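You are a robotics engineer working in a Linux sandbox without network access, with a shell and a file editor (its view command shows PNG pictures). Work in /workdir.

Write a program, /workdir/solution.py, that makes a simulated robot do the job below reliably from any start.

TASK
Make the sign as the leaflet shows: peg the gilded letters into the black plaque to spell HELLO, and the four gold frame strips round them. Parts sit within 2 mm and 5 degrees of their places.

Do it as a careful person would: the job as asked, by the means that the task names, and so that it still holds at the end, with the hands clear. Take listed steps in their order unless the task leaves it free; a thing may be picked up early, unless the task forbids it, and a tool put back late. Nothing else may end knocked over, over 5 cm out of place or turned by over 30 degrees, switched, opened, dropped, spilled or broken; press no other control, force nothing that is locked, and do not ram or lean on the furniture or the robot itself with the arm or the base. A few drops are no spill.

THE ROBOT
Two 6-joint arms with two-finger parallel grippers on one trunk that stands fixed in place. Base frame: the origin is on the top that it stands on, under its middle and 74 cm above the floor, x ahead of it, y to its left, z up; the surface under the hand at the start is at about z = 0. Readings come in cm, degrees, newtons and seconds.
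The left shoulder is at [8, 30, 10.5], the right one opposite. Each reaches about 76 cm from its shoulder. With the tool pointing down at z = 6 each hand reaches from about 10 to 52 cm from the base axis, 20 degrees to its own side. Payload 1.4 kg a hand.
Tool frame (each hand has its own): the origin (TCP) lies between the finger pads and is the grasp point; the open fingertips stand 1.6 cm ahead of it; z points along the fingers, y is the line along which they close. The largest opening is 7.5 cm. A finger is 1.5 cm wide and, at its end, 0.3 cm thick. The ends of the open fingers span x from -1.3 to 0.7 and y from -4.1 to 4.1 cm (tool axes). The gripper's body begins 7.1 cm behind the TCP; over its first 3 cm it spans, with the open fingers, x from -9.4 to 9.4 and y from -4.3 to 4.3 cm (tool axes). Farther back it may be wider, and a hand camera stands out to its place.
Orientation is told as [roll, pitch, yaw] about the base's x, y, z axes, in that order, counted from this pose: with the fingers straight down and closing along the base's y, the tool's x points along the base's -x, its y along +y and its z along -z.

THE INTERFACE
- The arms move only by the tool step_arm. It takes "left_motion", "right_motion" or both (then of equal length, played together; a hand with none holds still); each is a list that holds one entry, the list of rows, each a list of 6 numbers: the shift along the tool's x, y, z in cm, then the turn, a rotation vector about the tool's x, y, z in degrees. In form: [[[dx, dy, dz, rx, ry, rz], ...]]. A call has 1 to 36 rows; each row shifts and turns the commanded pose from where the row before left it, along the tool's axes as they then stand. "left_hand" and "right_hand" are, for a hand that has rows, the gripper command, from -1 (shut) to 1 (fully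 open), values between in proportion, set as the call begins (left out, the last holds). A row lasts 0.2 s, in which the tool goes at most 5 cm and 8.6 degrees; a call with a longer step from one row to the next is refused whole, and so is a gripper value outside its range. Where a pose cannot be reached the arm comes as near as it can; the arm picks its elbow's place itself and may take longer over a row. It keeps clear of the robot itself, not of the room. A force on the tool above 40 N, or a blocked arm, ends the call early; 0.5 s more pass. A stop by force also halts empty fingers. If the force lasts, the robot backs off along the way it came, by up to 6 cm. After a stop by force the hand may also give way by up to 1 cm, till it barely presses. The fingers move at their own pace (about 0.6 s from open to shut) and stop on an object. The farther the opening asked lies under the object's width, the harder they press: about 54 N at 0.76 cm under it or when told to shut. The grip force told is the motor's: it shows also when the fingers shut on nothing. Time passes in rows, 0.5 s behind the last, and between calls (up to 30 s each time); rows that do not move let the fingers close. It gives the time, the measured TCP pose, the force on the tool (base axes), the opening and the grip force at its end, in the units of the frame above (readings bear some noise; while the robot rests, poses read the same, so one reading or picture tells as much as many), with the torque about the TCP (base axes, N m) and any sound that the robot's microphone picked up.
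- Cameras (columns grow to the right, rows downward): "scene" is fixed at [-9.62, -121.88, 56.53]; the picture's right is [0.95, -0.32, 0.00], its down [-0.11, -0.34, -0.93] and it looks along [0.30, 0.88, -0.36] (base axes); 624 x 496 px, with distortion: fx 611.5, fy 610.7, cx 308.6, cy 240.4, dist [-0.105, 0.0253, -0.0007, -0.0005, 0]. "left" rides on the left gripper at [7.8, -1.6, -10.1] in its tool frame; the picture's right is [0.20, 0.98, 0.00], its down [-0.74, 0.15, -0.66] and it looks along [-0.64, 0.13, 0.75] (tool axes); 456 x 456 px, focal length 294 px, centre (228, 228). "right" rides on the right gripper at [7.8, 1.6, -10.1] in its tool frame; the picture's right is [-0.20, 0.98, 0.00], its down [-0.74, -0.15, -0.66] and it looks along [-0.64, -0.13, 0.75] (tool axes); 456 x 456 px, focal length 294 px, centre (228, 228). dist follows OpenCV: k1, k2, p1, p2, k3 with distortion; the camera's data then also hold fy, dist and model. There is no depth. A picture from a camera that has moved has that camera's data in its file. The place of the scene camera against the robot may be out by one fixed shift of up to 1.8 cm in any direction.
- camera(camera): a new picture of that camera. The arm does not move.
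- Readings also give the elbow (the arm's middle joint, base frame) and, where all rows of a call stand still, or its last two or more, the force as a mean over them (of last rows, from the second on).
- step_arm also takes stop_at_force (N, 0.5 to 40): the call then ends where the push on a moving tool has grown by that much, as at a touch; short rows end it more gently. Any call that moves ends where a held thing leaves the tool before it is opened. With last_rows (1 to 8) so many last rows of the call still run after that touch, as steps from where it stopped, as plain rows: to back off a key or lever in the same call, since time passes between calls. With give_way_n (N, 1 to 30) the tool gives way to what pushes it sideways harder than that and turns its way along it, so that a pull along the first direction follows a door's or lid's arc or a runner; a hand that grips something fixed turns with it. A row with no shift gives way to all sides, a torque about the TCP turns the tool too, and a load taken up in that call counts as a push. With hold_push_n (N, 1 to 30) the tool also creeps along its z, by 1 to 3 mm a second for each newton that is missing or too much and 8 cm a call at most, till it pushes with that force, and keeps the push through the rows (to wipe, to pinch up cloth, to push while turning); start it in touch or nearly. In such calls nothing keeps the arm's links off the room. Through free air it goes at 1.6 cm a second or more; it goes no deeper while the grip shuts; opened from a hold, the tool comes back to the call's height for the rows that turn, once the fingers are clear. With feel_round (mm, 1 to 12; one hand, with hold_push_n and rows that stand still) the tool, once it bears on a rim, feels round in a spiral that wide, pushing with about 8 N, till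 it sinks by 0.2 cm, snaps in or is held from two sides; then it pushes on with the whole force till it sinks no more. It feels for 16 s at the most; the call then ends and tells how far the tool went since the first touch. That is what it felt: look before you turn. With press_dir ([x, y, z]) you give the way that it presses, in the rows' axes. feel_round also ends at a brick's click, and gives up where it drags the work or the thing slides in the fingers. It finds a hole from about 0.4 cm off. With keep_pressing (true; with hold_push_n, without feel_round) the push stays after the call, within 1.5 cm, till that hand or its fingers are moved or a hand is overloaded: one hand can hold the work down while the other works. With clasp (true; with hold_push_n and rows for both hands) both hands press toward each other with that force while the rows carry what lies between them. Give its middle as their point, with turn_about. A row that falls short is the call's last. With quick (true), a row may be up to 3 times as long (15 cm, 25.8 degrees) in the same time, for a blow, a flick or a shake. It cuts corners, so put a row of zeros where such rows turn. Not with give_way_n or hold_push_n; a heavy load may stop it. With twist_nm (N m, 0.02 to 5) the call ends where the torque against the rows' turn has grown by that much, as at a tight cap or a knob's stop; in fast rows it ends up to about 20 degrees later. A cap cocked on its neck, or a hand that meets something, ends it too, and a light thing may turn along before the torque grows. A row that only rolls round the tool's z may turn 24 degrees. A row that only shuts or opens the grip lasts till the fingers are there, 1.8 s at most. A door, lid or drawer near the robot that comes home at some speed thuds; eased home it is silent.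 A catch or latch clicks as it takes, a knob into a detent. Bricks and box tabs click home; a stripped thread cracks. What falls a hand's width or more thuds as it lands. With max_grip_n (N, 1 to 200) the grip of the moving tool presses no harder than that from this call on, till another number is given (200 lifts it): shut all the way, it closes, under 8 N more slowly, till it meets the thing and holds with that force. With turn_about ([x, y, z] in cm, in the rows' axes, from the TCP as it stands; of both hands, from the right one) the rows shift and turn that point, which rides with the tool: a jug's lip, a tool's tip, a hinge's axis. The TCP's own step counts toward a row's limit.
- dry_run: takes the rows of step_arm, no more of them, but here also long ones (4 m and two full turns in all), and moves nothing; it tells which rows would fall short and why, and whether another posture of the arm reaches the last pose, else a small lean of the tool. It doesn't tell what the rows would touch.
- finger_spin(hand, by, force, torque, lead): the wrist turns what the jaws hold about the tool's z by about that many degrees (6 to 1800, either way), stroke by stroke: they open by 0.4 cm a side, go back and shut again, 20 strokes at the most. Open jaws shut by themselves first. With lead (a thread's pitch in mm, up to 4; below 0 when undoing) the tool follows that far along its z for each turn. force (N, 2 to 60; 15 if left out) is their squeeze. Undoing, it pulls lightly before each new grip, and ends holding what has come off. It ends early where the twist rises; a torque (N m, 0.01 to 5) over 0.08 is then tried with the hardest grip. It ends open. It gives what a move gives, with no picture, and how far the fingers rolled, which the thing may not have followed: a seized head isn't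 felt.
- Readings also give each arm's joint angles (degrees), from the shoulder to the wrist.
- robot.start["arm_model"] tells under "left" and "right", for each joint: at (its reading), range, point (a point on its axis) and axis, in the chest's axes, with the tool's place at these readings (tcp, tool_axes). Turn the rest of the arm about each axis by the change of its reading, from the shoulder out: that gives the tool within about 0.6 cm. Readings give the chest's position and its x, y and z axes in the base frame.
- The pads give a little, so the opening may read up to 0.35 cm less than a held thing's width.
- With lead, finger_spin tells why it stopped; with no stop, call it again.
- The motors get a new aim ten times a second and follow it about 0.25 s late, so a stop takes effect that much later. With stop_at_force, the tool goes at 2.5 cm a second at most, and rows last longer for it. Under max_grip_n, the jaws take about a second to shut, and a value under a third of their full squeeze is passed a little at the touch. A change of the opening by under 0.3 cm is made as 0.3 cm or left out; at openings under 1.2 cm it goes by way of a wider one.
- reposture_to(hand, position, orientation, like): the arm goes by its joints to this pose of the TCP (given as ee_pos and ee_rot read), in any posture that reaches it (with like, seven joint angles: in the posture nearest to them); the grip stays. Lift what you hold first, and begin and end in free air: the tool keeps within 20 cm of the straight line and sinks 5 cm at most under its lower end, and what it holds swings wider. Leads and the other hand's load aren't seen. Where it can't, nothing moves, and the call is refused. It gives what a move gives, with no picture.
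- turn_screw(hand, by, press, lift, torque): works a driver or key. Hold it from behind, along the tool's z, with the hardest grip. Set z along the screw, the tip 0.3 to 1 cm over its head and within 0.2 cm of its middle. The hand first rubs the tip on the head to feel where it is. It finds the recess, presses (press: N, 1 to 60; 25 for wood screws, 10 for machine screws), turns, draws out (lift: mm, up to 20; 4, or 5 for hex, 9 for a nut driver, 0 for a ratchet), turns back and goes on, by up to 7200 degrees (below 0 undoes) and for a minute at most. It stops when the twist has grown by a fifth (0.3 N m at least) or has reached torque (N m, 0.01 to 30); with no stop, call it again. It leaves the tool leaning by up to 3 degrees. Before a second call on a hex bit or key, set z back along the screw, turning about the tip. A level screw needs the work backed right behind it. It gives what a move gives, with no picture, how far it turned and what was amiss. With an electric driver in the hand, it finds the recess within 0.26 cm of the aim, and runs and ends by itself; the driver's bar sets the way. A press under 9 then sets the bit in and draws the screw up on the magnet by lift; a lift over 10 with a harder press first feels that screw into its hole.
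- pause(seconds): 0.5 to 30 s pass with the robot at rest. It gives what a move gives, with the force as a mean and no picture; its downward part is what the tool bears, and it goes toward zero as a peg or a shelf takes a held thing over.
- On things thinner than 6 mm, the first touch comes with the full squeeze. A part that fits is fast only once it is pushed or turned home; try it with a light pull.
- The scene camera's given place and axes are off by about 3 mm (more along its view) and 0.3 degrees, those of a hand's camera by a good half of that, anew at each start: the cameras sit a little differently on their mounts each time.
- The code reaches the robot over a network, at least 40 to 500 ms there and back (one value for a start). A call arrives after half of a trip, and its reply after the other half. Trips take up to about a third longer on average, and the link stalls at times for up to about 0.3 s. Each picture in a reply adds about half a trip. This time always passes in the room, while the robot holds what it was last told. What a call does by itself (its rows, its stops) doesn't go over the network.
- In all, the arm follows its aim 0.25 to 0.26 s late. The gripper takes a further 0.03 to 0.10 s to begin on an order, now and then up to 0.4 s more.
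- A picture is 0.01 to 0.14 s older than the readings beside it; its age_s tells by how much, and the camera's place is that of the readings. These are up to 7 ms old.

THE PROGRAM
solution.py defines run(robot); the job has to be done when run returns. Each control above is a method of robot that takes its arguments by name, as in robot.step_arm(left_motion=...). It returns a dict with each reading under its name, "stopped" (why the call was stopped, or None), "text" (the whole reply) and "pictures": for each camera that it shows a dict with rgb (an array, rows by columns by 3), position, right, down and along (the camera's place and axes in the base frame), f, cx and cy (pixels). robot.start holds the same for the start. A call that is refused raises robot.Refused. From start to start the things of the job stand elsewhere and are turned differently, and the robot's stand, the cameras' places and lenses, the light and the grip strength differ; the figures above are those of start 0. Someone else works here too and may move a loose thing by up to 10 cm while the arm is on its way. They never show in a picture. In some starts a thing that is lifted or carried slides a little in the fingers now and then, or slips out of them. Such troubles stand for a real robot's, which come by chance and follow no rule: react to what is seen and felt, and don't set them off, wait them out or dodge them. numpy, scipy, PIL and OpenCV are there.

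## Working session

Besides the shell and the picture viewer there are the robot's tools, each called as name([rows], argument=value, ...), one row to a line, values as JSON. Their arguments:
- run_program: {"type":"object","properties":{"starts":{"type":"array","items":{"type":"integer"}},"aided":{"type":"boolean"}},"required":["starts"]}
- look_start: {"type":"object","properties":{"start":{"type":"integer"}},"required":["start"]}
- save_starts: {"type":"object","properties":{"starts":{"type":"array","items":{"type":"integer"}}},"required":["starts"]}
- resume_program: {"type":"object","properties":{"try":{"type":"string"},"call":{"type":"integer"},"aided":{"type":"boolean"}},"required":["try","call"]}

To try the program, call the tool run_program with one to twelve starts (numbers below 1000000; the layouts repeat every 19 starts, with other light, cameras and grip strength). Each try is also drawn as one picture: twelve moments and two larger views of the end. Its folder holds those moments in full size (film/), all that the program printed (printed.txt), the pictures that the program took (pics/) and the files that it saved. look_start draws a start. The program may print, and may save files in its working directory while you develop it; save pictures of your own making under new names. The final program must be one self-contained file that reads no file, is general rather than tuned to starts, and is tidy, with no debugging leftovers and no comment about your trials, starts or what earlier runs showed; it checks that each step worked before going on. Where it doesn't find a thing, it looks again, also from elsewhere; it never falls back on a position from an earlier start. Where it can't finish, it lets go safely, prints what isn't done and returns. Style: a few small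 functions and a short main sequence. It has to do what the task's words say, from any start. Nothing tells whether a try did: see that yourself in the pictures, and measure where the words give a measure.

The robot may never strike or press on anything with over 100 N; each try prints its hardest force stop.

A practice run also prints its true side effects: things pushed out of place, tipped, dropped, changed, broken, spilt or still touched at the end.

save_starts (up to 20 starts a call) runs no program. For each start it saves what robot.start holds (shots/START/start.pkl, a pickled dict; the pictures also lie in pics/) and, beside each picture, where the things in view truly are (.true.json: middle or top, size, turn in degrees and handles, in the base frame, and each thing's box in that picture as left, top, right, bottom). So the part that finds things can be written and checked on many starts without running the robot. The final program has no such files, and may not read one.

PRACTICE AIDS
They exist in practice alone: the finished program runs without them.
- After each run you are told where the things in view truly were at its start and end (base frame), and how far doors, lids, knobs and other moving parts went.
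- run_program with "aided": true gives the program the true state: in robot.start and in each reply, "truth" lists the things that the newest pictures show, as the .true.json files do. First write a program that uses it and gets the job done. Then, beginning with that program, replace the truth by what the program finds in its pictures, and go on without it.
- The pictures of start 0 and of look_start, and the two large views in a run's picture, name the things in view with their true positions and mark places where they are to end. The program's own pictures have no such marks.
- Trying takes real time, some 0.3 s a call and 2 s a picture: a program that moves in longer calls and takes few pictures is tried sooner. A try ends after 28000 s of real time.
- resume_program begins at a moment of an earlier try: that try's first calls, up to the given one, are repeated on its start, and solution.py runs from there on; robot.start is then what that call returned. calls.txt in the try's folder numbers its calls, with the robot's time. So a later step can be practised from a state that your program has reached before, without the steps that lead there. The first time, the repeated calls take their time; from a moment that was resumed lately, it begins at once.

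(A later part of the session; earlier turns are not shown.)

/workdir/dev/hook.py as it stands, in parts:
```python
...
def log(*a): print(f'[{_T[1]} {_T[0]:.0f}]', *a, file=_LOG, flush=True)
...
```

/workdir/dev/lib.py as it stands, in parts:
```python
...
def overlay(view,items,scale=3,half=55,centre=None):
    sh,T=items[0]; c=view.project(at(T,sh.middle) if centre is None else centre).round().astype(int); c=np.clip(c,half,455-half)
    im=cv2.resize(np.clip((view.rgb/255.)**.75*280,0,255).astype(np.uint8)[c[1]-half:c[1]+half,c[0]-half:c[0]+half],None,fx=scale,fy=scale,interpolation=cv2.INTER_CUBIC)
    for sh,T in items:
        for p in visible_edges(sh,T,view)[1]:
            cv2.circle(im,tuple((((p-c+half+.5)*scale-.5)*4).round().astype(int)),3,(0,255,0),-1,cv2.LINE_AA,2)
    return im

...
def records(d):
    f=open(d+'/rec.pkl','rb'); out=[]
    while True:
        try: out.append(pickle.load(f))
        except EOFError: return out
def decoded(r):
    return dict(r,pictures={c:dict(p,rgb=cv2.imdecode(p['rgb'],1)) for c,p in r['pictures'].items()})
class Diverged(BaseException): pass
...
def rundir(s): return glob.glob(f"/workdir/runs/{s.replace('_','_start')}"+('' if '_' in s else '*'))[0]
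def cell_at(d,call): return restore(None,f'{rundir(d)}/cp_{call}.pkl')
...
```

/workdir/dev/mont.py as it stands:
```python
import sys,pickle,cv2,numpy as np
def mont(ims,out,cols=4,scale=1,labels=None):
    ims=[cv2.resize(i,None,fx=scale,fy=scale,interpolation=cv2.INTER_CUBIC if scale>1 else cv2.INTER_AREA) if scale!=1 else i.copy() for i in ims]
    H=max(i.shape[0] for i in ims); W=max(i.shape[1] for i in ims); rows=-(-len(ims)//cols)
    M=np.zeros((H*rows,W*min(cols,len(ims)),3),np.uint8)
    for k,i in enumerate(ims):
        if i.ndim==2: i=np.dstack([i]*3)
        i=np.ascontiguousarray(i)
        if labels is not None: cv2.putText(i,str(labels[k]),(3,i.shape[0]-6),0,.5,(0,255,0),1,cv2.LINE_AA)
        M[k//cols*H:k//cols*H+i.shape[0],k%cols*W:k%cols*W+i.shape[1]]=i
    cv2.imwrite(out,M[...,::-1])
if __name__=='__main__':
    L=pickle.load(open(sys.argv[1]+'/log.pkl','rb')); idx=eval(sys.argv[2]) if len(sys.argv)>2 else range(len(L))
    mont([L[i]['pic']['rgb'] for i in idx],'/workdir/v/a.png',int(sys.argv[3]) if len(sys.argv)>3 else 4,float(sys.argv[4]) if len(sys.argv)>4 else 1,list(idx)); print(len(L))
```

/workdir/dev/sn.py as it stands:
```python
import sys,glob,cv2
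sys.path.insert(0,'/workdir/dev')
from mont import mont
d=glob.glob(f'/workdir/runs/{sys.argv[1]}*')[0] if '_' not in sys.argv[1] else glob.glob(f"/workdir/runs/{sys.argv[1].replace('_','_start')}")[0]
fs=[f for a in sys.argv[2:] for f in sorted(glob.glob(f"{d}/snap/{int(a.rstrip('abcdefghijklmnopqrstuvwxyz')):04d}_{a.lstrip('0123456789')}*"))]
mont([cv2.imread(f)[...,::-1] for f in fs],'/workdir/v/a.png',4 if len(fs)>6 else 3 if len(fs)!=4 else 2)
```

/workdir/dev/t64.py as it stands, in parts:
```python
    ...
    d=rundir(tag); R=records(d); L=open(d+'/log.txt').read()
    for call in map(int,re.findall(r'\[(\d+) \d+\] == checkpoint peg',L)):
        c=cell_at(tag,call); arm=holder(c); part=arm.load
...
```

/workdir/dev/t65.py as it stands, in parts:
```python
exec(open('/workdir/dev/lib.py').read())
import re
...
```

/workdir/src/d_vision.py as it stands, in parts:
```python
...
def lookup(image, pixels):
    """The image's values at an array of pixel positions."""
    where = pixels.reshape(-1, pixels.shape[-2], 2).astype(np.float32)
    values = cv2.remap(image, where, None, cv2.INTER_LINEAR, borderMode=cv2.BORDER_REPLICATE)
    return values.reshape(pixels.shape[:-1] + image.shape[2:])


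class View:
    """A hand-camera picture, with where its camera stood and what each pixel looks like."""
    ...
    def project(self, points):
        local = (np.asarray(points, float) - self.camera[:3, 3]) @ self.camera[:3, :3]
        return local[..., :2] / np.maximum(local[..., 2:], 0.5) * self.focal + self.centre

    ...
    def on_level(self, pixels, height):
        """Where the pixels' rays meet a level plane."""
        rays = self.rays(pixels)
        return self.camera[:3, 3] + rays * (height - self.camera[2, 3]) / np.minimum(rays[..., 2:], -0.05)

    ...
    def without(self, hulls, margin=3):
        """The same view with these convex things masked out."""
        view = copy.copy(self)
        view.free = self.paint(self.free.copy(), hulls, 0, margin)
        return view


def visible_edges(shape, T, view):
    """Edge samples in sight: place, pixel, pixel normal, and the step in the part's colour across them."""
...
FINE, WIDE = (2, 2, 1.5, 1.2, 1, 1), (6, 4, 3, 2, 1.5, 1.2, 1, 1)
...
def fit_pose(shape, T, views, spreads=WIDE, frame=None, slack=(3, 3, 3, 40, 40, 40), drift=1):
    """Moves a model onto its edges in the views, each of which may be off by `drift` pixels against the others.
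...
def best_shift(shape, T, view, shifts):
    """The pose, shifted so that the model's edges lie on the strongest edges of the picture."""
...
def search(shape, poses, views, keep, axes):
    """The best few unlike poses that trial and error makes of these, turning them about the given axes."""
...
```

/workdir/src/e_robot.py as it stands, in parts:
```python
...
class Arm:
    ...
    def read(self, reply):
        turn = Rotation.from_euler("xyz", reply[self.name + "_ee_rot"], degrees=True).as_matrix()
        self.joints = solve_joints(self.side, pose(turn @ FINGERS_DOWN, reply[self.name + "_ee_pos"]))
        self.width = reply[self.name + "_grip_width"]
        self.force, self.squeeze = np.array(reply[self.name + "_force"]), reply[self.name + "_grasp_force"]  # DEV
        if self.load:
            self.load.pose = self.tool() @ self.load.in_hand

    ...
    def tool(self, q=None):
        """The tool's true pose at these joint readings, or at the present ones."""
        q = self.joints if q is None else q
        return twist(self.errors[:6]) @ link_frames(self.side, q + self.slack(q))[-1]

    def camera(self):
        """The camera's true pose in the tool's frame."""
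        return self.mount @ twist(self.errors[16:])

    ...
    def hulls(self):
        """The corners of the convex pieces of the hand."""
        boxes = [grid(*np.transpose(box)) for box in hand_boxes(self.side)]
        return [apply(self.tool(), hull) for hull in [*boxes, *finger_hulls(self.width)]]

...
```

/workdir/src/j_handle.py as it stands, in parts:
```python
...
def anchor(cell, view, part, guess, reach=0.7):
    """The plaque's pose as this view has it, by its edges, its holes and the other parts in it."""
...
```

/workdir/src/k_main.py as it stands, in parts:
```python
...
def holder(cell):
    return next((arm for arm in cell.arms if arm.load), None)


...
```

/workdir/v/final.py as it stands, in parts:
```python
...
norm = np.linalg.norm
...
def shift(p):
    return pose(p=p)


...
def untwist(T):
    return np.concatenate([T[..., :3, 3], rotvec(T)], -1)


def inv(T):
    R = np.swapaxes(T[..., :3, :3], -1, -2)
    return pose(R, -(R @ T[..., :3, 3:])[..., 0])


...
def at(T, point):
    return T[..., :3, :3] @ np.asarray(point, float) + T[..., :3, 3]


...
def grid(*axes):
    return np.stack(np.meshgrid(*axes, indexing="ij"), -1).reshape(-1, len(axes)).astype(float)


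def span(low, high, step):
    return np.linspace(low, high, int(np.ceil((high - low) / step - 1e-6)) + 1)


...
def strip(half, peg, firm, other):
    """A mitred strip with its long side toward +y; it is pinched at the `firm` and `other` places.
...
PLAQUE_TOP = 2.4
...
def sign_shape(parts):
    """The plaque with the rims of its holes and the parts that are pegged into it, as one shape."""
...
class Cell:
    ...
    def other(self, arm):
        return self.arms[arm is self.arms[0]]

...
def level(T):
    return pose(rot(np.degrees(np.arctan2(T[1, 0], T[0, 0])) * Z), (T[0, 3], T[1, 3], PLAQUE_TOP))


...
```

```bash
cd /workdir; python - <<'E'
import glob,re,numpy as np
rows=[]
for f in sorted(glob.glob('runs/02[123]_start*/log.txt')):
    name=None; seq=[]
    for l in open(f):
        m=re.search(r'checkpoint (H|E|L|O|long strip|short strip)$',l.strip())
        if m: name=m[1]
        if '  at [' in l and name and 'strip' in name:
            v=np.array(re.search(r'at \[(.*?)\]',l)[1].split(),float); seq.append(f'{v[2]:.2f}/{v[5]:.2f}')
        if 'line up' in l and seq and seq[-1]!='^': seq.append('^')
        if ('seated' in l or 'SETBACK' in l) and seq:
            if len(seq)>1 or max(map(float,seq[0].split('/')))>.25: print(f[5:16],l.split(']')[0][1:].split()[0],name[:2],' '.join(seq[:14]),'SETBACK' if 'SETB' in l else '')
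            else: rows.append(max(map(float,seq[0].split('/'))))
            seq=[]
print(len(rows),np.percentile(rows,[0,10,50,90,100]))
E
grep -B12 -A3 "not home" runs/023_start68/log.txt | cut -c1-180;  grep -B14 -A2 "not clear" runs/023_start57/log.txt | cut -c1-180; grep -B6 -A2 "SETB" runs/023_start65/log.txt runs/023_start75/log.txt -h| cut -c1-180
```

```text
021_start10 498 lo 0.40/0.84 -0.05/0.05 
021_start14 364 lo 0.07/0.62 -0.01/-0.10 
021_start14 485 sh 0.65/0.65 -0.06/-0.05 
021_start17 544 sh 0.73/0.74 0.26/0.18 
021_start20 388 lo 0.71/0.73 -0.02/0.07 
021_start25 529 lo 0.56/0.75 -0.09/0.09 
021_start26 462 lo 0.82/0.29 0.07/0.23 
021_start26 513 sh 0.80/0.84 0.04/0.06 
021_start26 588 sh 0.77/0.81 0.00/0.07 
021_start31 442 lo 0.28/0.67 0.20/-0.05 
021_start31 623 sh 1.18/0.76 1.50/0.97 ^ 1.06/1.05 0.09/0.13 
021_start32 426 lo 0.59/0.78 0.01/0.26 
021_start35 396 lo 0.55/0.69 0.63/0.64 ^ 0.53/0.50 -0.16/-0.08 
021_start35 526 sh 0.71/0.61 0.24/0.21 
021_start35 605 sh 0.74/0.75 0.11/0.08 
021_start8/ 441 lo 0.49/0.04 -0.02/0.04 
022_start19 407 lo 0.83/0.75 0.04/0.05 
022_start21 430 lo 0.63/0.08 0.01/0.01 
022_start23 383 lo 0.16/0.67 0.06/-0.02 
022_start23 556 sh 0.52/0.91 -0.18/-0.19 
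022_start24 413 lo 0.73/0.79 0.15/0.21 
022_start24 461 lo 0.80/0.18 0.04/0.08 
022_start28 441 lo 0.96/0.07 0.08/-0.07 
022_start29 397 lo 0.43/0.14 -0.28/0.03 
022_start30 537 sh 0.71/0.70 0.01/0.04 
022_start34 381 lo 0.03/0.83 -0.03/0.13 
022_start41 358 lo 0.79/0.84 0.15/0.26 
022_start41 465 sh 0.86/0.92 0.07/0.19 
022_start41 536 sh 0.77/0.70 0.22/0.07 
022_start54 369 lo -0.06/0.32 
022_start54 490 sh 0.90/0.85 0.04/0.14 
022_start56 538 sh 0.75/0.72 0.13/0.12 
023_start57 513 sh 0.74/0.79 0.23/0.25 
023_start58 510 sh 0.17/0.26 
023_start58 560 sh 0.77/0.73 0.20/0.13 
023_start63 486 lo 0.54/0.03 -0.19/-0.08 
023_start63 580 sh 0.36/0.34 -0.13/-0.13 
023_start63 732 sh 0.39/0.31 0.47/0.41 0.55/0.44 ^ 0.52/0.43 0.52/0.41 0.54/0.41 ^ 0.52/0.44 0.57/0.45 0.58/0.43 ^ 0.98/0.82 1.00/0.81 SETBACK
023_start64 559 sh 0.71/0.68 0.18/0.02 
023_start65 452 lo 0.56/0.65 -0.13/0.02 
023_start68 518 sh 0.67/0.67 -0.10/-0.03 
023_start68 626 sh 0.59/0.57 -0.10/-0.08 
023_start69 466 lo 0.71/0.32 -0.08/0.23 
023_start69 530 sh 0.81/0.81 0.16/0.19 
023_start69 617 sh 1.17/0.76 1.59/0.98 ^ 1.17/1.23 -0.01/0.01 
023_start70 399 lo 0.78/0.67 0.15/-0.05 
023_start70 448 lo 0.64/0.28 -0.06/0.19 
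023_start70 526 sh 0.72/0.70 0.10/0.14 
023_start71 371 lo 0.03/0.59 -0.04/-0.05 
023_start71 509 sh 0.57/0.53 -0.11/-0.07 
023_start71 557 sh 0.63/0.60 0.33/0.13 
023_start73 483 sh 0.24/0.29 
023_start74 392 lo 0.71/0.65 0.65/0.92 ^ 0.20/0.62 -0.05/0.10 
023_start74 438 lo 0.45/-0.05 -0.22/-0.17 
023_start75 489 lo 0.71/0.14 0.10/0.01 
023_start75 581 sh 0.62/0.65 -0.04/-0.01 
023_start75 620 sh 0.27/0.20 
84 [-0.19  -0.107  0.01   0.134  0.25 ]
[554 975]   in hand [ 0.    0.   -0.11  0.   -0.31  0.15] 0.61 0.78
[556 978]   sign [ 0.14 -0.01 -0.1   0.2  -0.48  0.66] 0.63 -9
[557 978]   in hand [ 0.03 -0.01 -0.02  0.06  0.05  0.1 ] 0.61 0.84
[557 978] line up [-0.01  0.03  0.06 -0.01  0.01  0.06] [ 0.6 -1.   1.6]
[559 980]   sign [ 0.2  -0.03 -0.15  0.15 -0.58  0.35] 0.61 -10
[560 980]   in hand [-0.02 -0.01  0.01 -0.01 -0.11 -0.06] 0.54 0.81
[560 980]   at [ 0.04  0.09 -0.06  0.04  0.08 -0.05] [-0.1 -0.1  8.6]
[562 986]   stopped: stopped in row 4 (right hand): the force on the tool changed by as much as was asked; the commanded pose now lies on the row's line, as far along as the tool g
[562 986]   pushed [-0.05  0.14 -0.08 -0.05  0.1  -0.08] [-3.2 -1.8  3.7]
[567 991]   sign [ 0.13  0.07 -0.09  0.31 -0.65  0.54] 0.73 1
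[569 994]   sign [ 0.01 -0.2   0.1   0.05  0.26 -0.18] 0.75 19
[569 994] seated short strip [0.08 0.06] 0.76 0.84; [0.1  0.07] 0.76 0.84; [0.23 0.17] 0.78 0.84; flip 3.0
[569 994] SETBACK the short strip is not home 
[584 1017] inspect short strip [ 25.47 -14.93   2.33   0.23  -3.5  179.16] 38 [('sh', 37)] 0.68 0.79
[586 1021] inspect short strip [ 24.8  -14.88   2.28   0.62  -3.27 179.2 ] 56 [('sh', 52)] 0.75 0.82
[586 1021] == checkpoint short strip
[513 948] == checkpoint short strip
[513 948] chosen short strip right 33.0 [   0.      0.     -0.38    0.     -0.   -180.  ] 1.2 part [  41.73  -43.79    1.32 -178.7    20.43    0.14]
[518 961] sight [-0.1  -0.04 -0.01 -0.13 -0.04 -0.1 ] 0.66 0.71
[520 963] sight [-0.08  0.1  -0.01 -0.09 -0.07  0.02] 0.62 0.7
[523 968] gripped 1.2 1.08 54.2 [ 0.08 -0.03  0.04  0.06  0.46  0.13] [-6.5  1.8 -0.3]
[526 971]   in hand [-0.08 -0.03 -0.01  0.   -0.06  0.07] 0.57 0.68
[526 971] handover left [ -4.05  -0.35   0.7   41.77 100.84 100.84] 1.4 [  32.19   -8.84   14.71 -131.63   38.48  -15.47] 1.2784843406456725
[526 971] == checkpoint hand
[528 979]   in hand [-0.02 -0.01  0.01 -0.   -0.15  0.11] 0.49 0.71
[532 986] sight [ 0.14 -0.13 -0.07  0.03 -0.07 -0.11] 0.68 0.7
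[534 988] sight [-0.08 -0.1  -0.04 -0.   -0.06 -0.04] 0.71 0.72
[538 993] gripped 1.4 1.3 53.7 [ 0.07 -0.05 -0.01  0.31  0.22 -0.11] [-0.4  1.7 -0.6]
[543 1001]   in hand [-0.21  0.    0.19  0.   13.26 -0.04] 0.18 0.92
[546 1009]   laid [ 16.14  -0.37   0.96 -70.46  64.11 -58.82] [-0.6  0.6  5.4]
[549 1013] SETBACK it is not clear how the short strip sits in the fingers 
[568 1052] inspect short strip [ 16.2   -0.81   0.54 -73.05  58.59 -60.7 ] 34 [('sh', 27)] 0.52 0.66
[568 1052] == checkpoint short strip
[195 404]   in hand [ 0.03  0.03  0.02  0.15  0.21 -0.39] 0.58 0.92
[195 404] == checkpoint peg
[198 409]   sign [ 0.06  0.08 -0.02 -0.02  0.06 -0.02] 0.53 92
[198 409]   in hand [ 0.02 -0.   -0.03  0.05  0.21  0.11] 0.29 0.97
[203 420]   stopped: stopped in row 9 (left hand): the force on the tool changed by as much as was asked; the commanded pose now lies on the row's line, as far along as the tool go
[203 420]   laid [17.9  -0.02  0.77  0.13  0.56  0.57] [ 0.4 -0.3  1. ]
[206 424] SETBACK it is not clear how the E sits in the fingers 
[222 454] inspect E [ 17.54  -0.18   0.77   9.68 -13.95   1.14] 47 [('E', 39), ('H', 32)] 0.58 0.83
[222 454] == checkpoint E
--
[292 735] seated L [ 0.02 -0.01] 0.58 1.00; [0.03 0.  ] 0.58 1.00; [0.37 0.05] 0.40 0.98; flip 8.2
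[292 735] == checkpoint L
[292 735] chosen L left 29.1 [-1.79  0.   -0.24  0.   30.    0.  ] 5 part [ 11.84  25.64   1.59  -3.03 179.11   0.01]
[299 750] sight [ 0.02 -0.02 -0.08  0.43  0.83  0.05] 0.65 0.97
[301 752] sight [-0.02 -0.06  0.01  0.19  0.25 -0.5 ] 0.64 0.98
[302 755]   stopped: stopped in row 5 (left hand): the force on the tool changed by as much as was asked; the commanded pose now lies on the row's line, as far along as the tool go
[305 760] SETBACK the fingers met something 
[312 776] == checkpoint L
[356 879] inspect L [ 11.87  24.65   1.76 -35.81  52.17 -76.09] -2 [('L', -4), ('E', -10)] 0.13 0.52
```

```bash
cd /workdir; awk -F'[][ ]' '$2>=292 && $2<=425' runs/023_start75/log.txt | cut -c1-180 | head -30; grep -h -B1 "not home" runs/02[123]_start*/log.txt | grep seated | cut -c1-170; python - <<'E'
import glob,re,numpy as np
H=[];Rv=[]
for f in sorted(glob.glob('runs/02[23]_start*/log.txt')):
    for l in open(f):
        if 'seated' in l:
            fs=[(max(map(float,a.split())),float(b)) for a,b in re.findall(r'\[([-0-9. e]+)\] (\d\.\d\d) ',l)]
            H.append(fs[0][0]); Rv+=[(round(c-fs[0][1],2),h,f[5:16],l.split()[0],l.split()[3]) for h,c in fs[1:] if h>.17]
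print(len(H),np.percentile(H,[50,90,99,100])); print(*sorted(Rv)[::-1][:10],sep='\n')
E
python dev/sn.py 023_75 299 301 356 | tail -1
```

```text
[292 735]   sign [-0.22 -0.09 -0.03 -0.04  0.19  0.03] 0.66 53
[292 735] seated L [ 0.02 -0.01] 0.58 1.00; [0.03 0.  ] 0.58 1.00; [0.37 0.05] 0.40 0.98; flip 8.2
[292 735] == checkpoint L
[292 735] chosen L left 29.1 [-1.79  0.   -0.24  0.   30.    0.  ] 5 part [ 11.84  25.64   1.59  -3.03 179.11   0.01]
[299 750] sight [ 0.02 -0.02 -0.08  0.43  0.83  0.05] 0.65 0.97
[301 752] sight [-0.02 -0.06  0.01  0.19  0.25 -0.5 ] 0.64 0.98
[302 755]   stopped: stopped in row 5 (left hand): the force on the tool changed by as much as was asked; the commanded pose now lies on the row's line, as far along as the tool go
[305 760] SETBACK the fingers met something 
[312 776] == checkpoint L
[356 879] inspect L [ 11.87  24.65   1.76 -35.81  52.17 -76.09] -2 [('L', -4), ('E', -10)] 0.13 0.52
[358 887] inspect O [  11.74   25.83    1.58  -93.09   -0.   -152.46] -3 [('O', -6), ('L', -6)] 0.19 0.48
[362 898] inspect L [ 11.86  25.64   1.57  -2.67 179.64   0.79] 59 [('E', 22), ('O', 17)] 0.52 0.81
[362 898] chosen L left 30.2 [-1.6  0.  -0.6  0.  15.   0. ] 5 part [ 11.86  25.64   1.57  -2.67 179.64   0.79]
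[367 914] sight [-0.07 -0.02 -0.08  0.03 -0.12  0.05] 0.69 0.9
[369 916] sight [ 0.01 -0.05  0.02  0.03  0.12  0.03] 0.64 0.92
[371 921] gripped 5 4.9 55.5 [-0.01 -0.07 -0.03  0.2   0.   -0.05] [1.1 1.2 2.2]
[374 925]   in hand [0.03 0.03 0.01 0.05 0.47 0.23] 0.71 0.91
[374 925] handover right [  -1.25    0.15    2.   -119.27  119.27   15.7 ] 1.1 [ 21.65 -10.15  20.75  45.3   63.49 -88.38] 1.1411515818529452
[374 925] == checkpoint hand
[376 933]   in hand [0.01 0.   0.01 0.02 0.15 0.27] 0.74 0.91
[380 940] sight [-0.11  0.08  0.01 -1.07  0.29 -0.32] 0.53 0.99
[382 943] sight [-0.18 -0.01 -0.03 -1.17  0.71 -0.14] 0.57 0.99
[384 948] gripped 1.1 1.04 55.1 [-0.07  0.01  0.02 -0.26 -0.18 -0.1 ] [ 0.2 -0.6  1.5]
[389 959]   in hand [ 0.06 -0.04 -0.06  0.01  0.81  0.01] 0.51 0.97
[389 959] == checkpoint peg
[392 965]   sign [-0.17 -0.08 -0.04  0.19  0.1   0.27] 0.56 96
[392 965]   in hand [ 0.02  0.02 -0.05  0.08 -0.11 -0.02] 0.47 0.99
[394 968]   sign [-0.08 -0.11 -0.02  0.27  0.07 -0.04] 0.56 90
[394 968]   in hand [-0.    0.01 -0.01  0.11 -0.57 -0.29] 0.5 1.0
[394 968] line up [-0.1  -0.03  0.01 -0.08 -0.01 -0.02] [-0.6 -0.3  2. ]
[615 1115] seated O [ 0.04 -0.07  0.76  0.11 -0.02  0.84] 0.19 0.79
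[569 994] seated short strip [0.08 0.06] 0.76 0.84; [0.1  0.07] 0.76 0.84; [0.23 0.17] 0.78 0.84; flip 3.0
425 [0.   0.04 0.09 0.12]
(0.02, 0.67, '022_start24', '[597', 'short')
(0.02, 0.23, '023_start68', '[569', 'short')
(0.0, 0.18, '023_start75', '[626', 'long')
(-0.01, 0.7, '023_start58', '[569', 'short')
(-0.01, 0.18, '023_start65', '[566', 'long')
(-0.02, 0.24, '023_start64', '[567', 'long')
(-0.02, 0.21, '023_start57', '[633', 'long')
(-0.02, 0.19, '022_start41', '[544', 'long')
(-0.03, 0.31, '023_start73', '[531', 'long')
(-0.03, 0.18, '022_start19', '[566', 'L')
```

View /workdir/v/a.png

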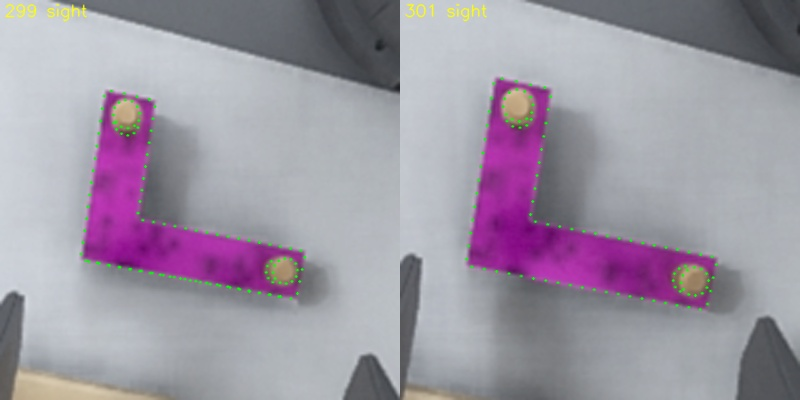

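```bash
cd /workdir; cat > dev/t66.py <<'E'
exec(open('/workdir/dev/lib.py').read())
import re
def log(*a): pass
def fits(cell,view,part,guess,reach):
    shape = sign_shape([other for other in cell.parts if other is not part])
    view, guess = view.without(part.hulls() if part else [], 4), level(guess)
    frame = shift(view.on_level(view.centre - (0, 100), PLAQUE_TOP))
    return [fit_pose(shape, g, [view], FINE, frame, (0.2, 0.2, 0.06, 0.2, 0.2, 0.5)) for g in (guess,best_shift(shape, guess, view, grid(*[span(-reach, reach, 0.07)] * 2, [0])))]
for tag in sys.argv[1:]:
    d=rundir(tag); R=[x for x in records(d) if 'refused' not in x[2]]; L=open(d+'/log.txt').read()
    for call in map(int,re.findall(r'\[(\d+) \d+\] == checkpoint peg',L)):
        c=cell_at(tag,call); arm=holder(c); part=arm.load; o=c.other(arm); k=call; first=None; out=[]
        if 'strip' not in part.name or call>700: continue
        while k<call+45:
            k+=1; name,kw,r=R[k]
            if name!='camera':
                if first is not None and (o.name+'_motion') in kw: break
                for a in c.arms: a.read(r)
            elif kw['camera']==o.name:
                t=o.tool(); v=View(decoded(r)['pictures'][o.name],t@o.camera(),t,o.width,o.white).without(arm.hulls())
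                if first is None: first=anchor(c,v,part,c.plaque,.3); continue
                s=at(inv(first),at(part.pose,0*Z))
                a,b=fits(c,v,part,first,.35); da,db=(norm((at(f.pose,s)-at(first,s))[:2]) for f in (a,b))
                out.append(f'{da:.2f}' if abs(da-db)<.05 else f'({da:.2f}:{a.clarity:.2f}|{db:.2f}:{b.clarity:.2f})')
        print(tag,call,part.name[:2],' '.join(out),flush=True)
E
(OMP_NUM_THREADS=1 python dev/t66.py 023_63 023_58 023_64 023_68 023_57 023_75 > v/r1.txt 2>&1 &); OMP_NUM_THREADS=1 python dev/t66.py 023_65 023_69 023_70 023_71 023_73 023_74 > v/r2.txt 2>&1; sleep 20; cat v/r1.txt v/r2.txt
```

```text
023_63 450 lo 0.02 0.04 0.04 0.03 0.04 0.04
023_63 498 lo 0.01 0.02 0.03 0.03
023_63 552 sh 0.01 0.00 0.04 0.06
023_63 594 sh 0.00 0.04 0.05 0.06 0.06 0.02 0.02 0.02 0.04 0.04 0.04
023_58 356 lo 0.02 0.09 0.10 0.11 0.10
023_58 397 lo 0.02 0.07 0.08 0.08
023_58 486 sh 0.00 0.02 0.02 0.02
023_58 523 sh 0.02 0.03 0.02 0.04 0.04 0.05 0.03
023_64 373 lo 0.09 0.07 0.05 0.05 0.05
023_64 416 lo 0.01 0.06 0.09
023_64 452 sh 0.03 0.20 (0.03:0.43|0.20:0.48) 0.20 0.21
023_64 525 sh 0.04 0.04 0.03 0.02 0.03 0.03
023_68 389 lo 0.02 0.02 0.03 0.03
023_68 428 lo 0.04 0.03 0.03 0.03 0.03
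023_68 487 sh 0.05 0.02 0.02 0.02 0.03
023_68 548 sh 0.02 0.03 0.02
023_68 598 sh 0.04 0.02 0.04 0.03
023_57 396 lo 0.00 0.04 0.04 0.12
023_57 439 lo 0.01 0.07 0.07
023_57 476 sh 0.01 (0.02:0.36|0.32:0.70) (0.02:0.39|0.33:0.74) (0.05:0.47|0.31:0.49) (0.05:0.40|0.33:0.71) (0.02:0.43|0.30:0.74) (0.01:0.45|0.30:0.71)
023_57 598 sh 0.00 0.02 0.02 0.02 0.03
023_75 451 lo 0.01 0.03 0.02 0.03 0.02 0.03
023_75 501 lo 0.01 0.07 0.04 0.08 0.08
023_75 544 sh 0.05 0.07 0.06 0.04 0.07 0.06 0.06
023_75 593 sh 0.01 0.02 0.02 0.01 0.02
023_65 375 lo 0.02 0.01 0.01 0.02 0.03
023_65 419 lo 0.08 0.01 0.00 0.03 0.02
023_65 464 sh 0.06 (0.09:0.24|0.27:0.41) 0.26 0.25 0.27
023_65 534 sh 0.02 0.01 0.02 0.02
023_69 388 lo 0.01 0.10 0.11 0.09 0.11
023_69 430 lo 0.00 0.05 0.06 0.06 0.09 0.08
023_69 499 sh 0.02 0.16 0.12 0.15 0.17
023_69 558 sh 0.01 (0.04:0.65|0.32:0.64) (0.04:0.60|0.43:0.60) (0.03:0.59|0.41:0.58) (0.06:0.60|0.40:0.60) (0.09:0.62|0.36:0.61) (0.10:0.61|0.25:0.59) 0.08 (0.10:0.54|0.38:0.55) (0.10:0.53|0.39:0.54) (0.11:0.52|0.39:0.53) (0.11:0.55|0.39:0.55)
023_70 363 lo 0.01 0.04 0.04 0.05 0.04 0.03
023_70 412 lo 0.00 0.10 0.07 0.06 0.04 0.08
023_70 495 sh 0.01 0.04 0.03 0.09 0.11
023_70 539 sh 0.01 0.06 0.06 0.06 0.05
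023_71 332 lo 0.01 0.03 0.03 0.04 0.03 0.06 0.02
023_71 383 lo 0.01 0.09 0.14 0.11
023_71 475 sh 0.02 0.02 0.04 0.01 0.02 0.02
023_71 523 sh 0.01 0.03 0.02 0.03 0.02 0.01
023_73 338 lo 0.01 0.01 0.02 0.02 0.02
023_73 414 lo 0.02 0.03 0.02 0.03
023_73 453 sh 0.00 0.05 0.08 0.08 0.11 0.09
023_73 496 sh 0.01 0.03 0.07 0.07 0.06
023_74 331 lo 0.09 0.08 0.09 0.09 0.05 0.04 0.05 0.03 0.03 0.02 0.02 0.02
023_74 405 lo 0.01 0.07 0.07 0.06 0.07
023_74 491 sh 0.01 0.05 0.04 0.04
023_74 528 sh 0.01 0.07 0.06 0.05 0.05
```

```bash
cd /workdir; python - <<'E'
s=open('dev/t66.py').read()
s=s.replace('def fits(','''def best_shift2(shape, T, view, shifts):
    place, _, normal, _ = visible_edges(shape, T, view)
    pixels = view.project(place + shifts[:, None])
    steps = norm(lookup(view.image, pixels + normal) - lookup(view.image, pixels - normal), axis=2)
    return shift(shifts[(np.tanh(steps / 30).sum(1)*(1-PEN*norm(shifts,axis=1))).argmax()]) @ T
import os; PEN=float(os.environ['PEN'])
def fits(''').replace('for g in (guess,best_shift(','for g in (best_shift2(').replace('[0])))]','[0])),)]*2').replace('first,.35','first,.42')
open('dev/t67.py','w').write(s)
E
(PEN=0.15 OMP_NUM_THREADS=1 python dev/t67.py 023_63 023_64 023_57 023_65 023_69 023_71 022_19 022_21 022_23 022_24 022_41 022_54 > v/r1.txt 2>&1 &); PEN=0.3 OMP_NUM_THREADS=1 python dev/t67.py 023_63 023_64 023_57 023_65 023_69 023_71 022_19 022_21 022_23 022_24 022_41 022_54  > v/r2.txt 2>&1; sleep 8; paste -d'\n' v/r1.txt v/r2.txt | uniq | grep -E "0\.[2-9]|0\.1[5-9]"
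```

```text
023_64 452 sh 0.03 0.22 0.20 0.21 0.21
023_64 452 sh 0.03 0.22 0.03 0.21 0.21
023_57 476 sh 0.01 0.33 0.33 0.31 0.33 0.30 0.30
023_57 476 sh 0.01 0.33 0.33 0.06 0.33 0.30 0.30
023_65 464 sh 0.06 0.49 0.27 0.49 0.28
023_69 499 sh 0.02 0.16 0.12 0.15 0.17
023_69 558 sh 0.01 0.32 0.04 0.41 0.07 0.36 0.25 0.07 0.39 0.39 0.40 0.40
022_19 457 sh 0.03 0.04 0.23 0.23 0.20 0.25
```

```bash
cd /workdir; cat > dev/t68.py <<'E'
exec(open('/workdir/dev/t66.py').read().split('for tag in')[0])
ims=[]
for tag,call,want in [('023_69',558,570),('023_65',464,473),('023_57',476,491)]:
    R=[x for x in records(rundir(tag)) if 'refused' not in x[2]]
    c=cell_at(tag,call); arm=holder(c); part=arm.load; o=c.other(arm); k=call; first=None; row=[]
    while k<want:
        k+=1; name,kw,r=R[k]
        if name!='camera':
            for a in c.arms: a.read(r)
        elif kw['camera']==o.name:
            t=o.tool(); v=View(decoded(r)['pictures'][o.name],t@o.camera(),t,o.width,o.white).without(arm.hulls())
            sh=sign_shape(c.parts)
            if first is None: first=anchor(c,v,part,c.plaque,.3); row.append(overlay(v.without(part.hulls(),4),[(sh,first)],1.2,227,0*Z)); continue
            F=fits(c,v,part,first,.42); vv=v.without(part.hulls(),4)
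    row+=[overlay(vv,[(sh,f.pose)],1.2,227,0*Z) for f in F]; print([untwist(inv(first)@f.pose) for f in F]); ims.append(np.hstack([im[:400] for im in row]))
cv2.imwrite('/workdir/v/a.png',np.vstack(ims)[...,::-1])
E
python dev/t68.py
```

```text
[array([-0.04,  0.01,  0.03, -0.03,  0.09, -0.02]), array([-0.45,  0.06, -0.13,  0.03,  0.04, -0.06])]
[array([ 0.09,  0.05,  0.03,  0.  , -0.05,  0.14]), array([-0.49,  0.08, -0.05,  0.02, -0.  ,  0.05])]
[array([ 0.05, -0.  , -0.02,  0.07, -0.01,  0.  ]), array([ 0.31,  0.01, -0.02,  0.06, -0.03,  0.04])]
```

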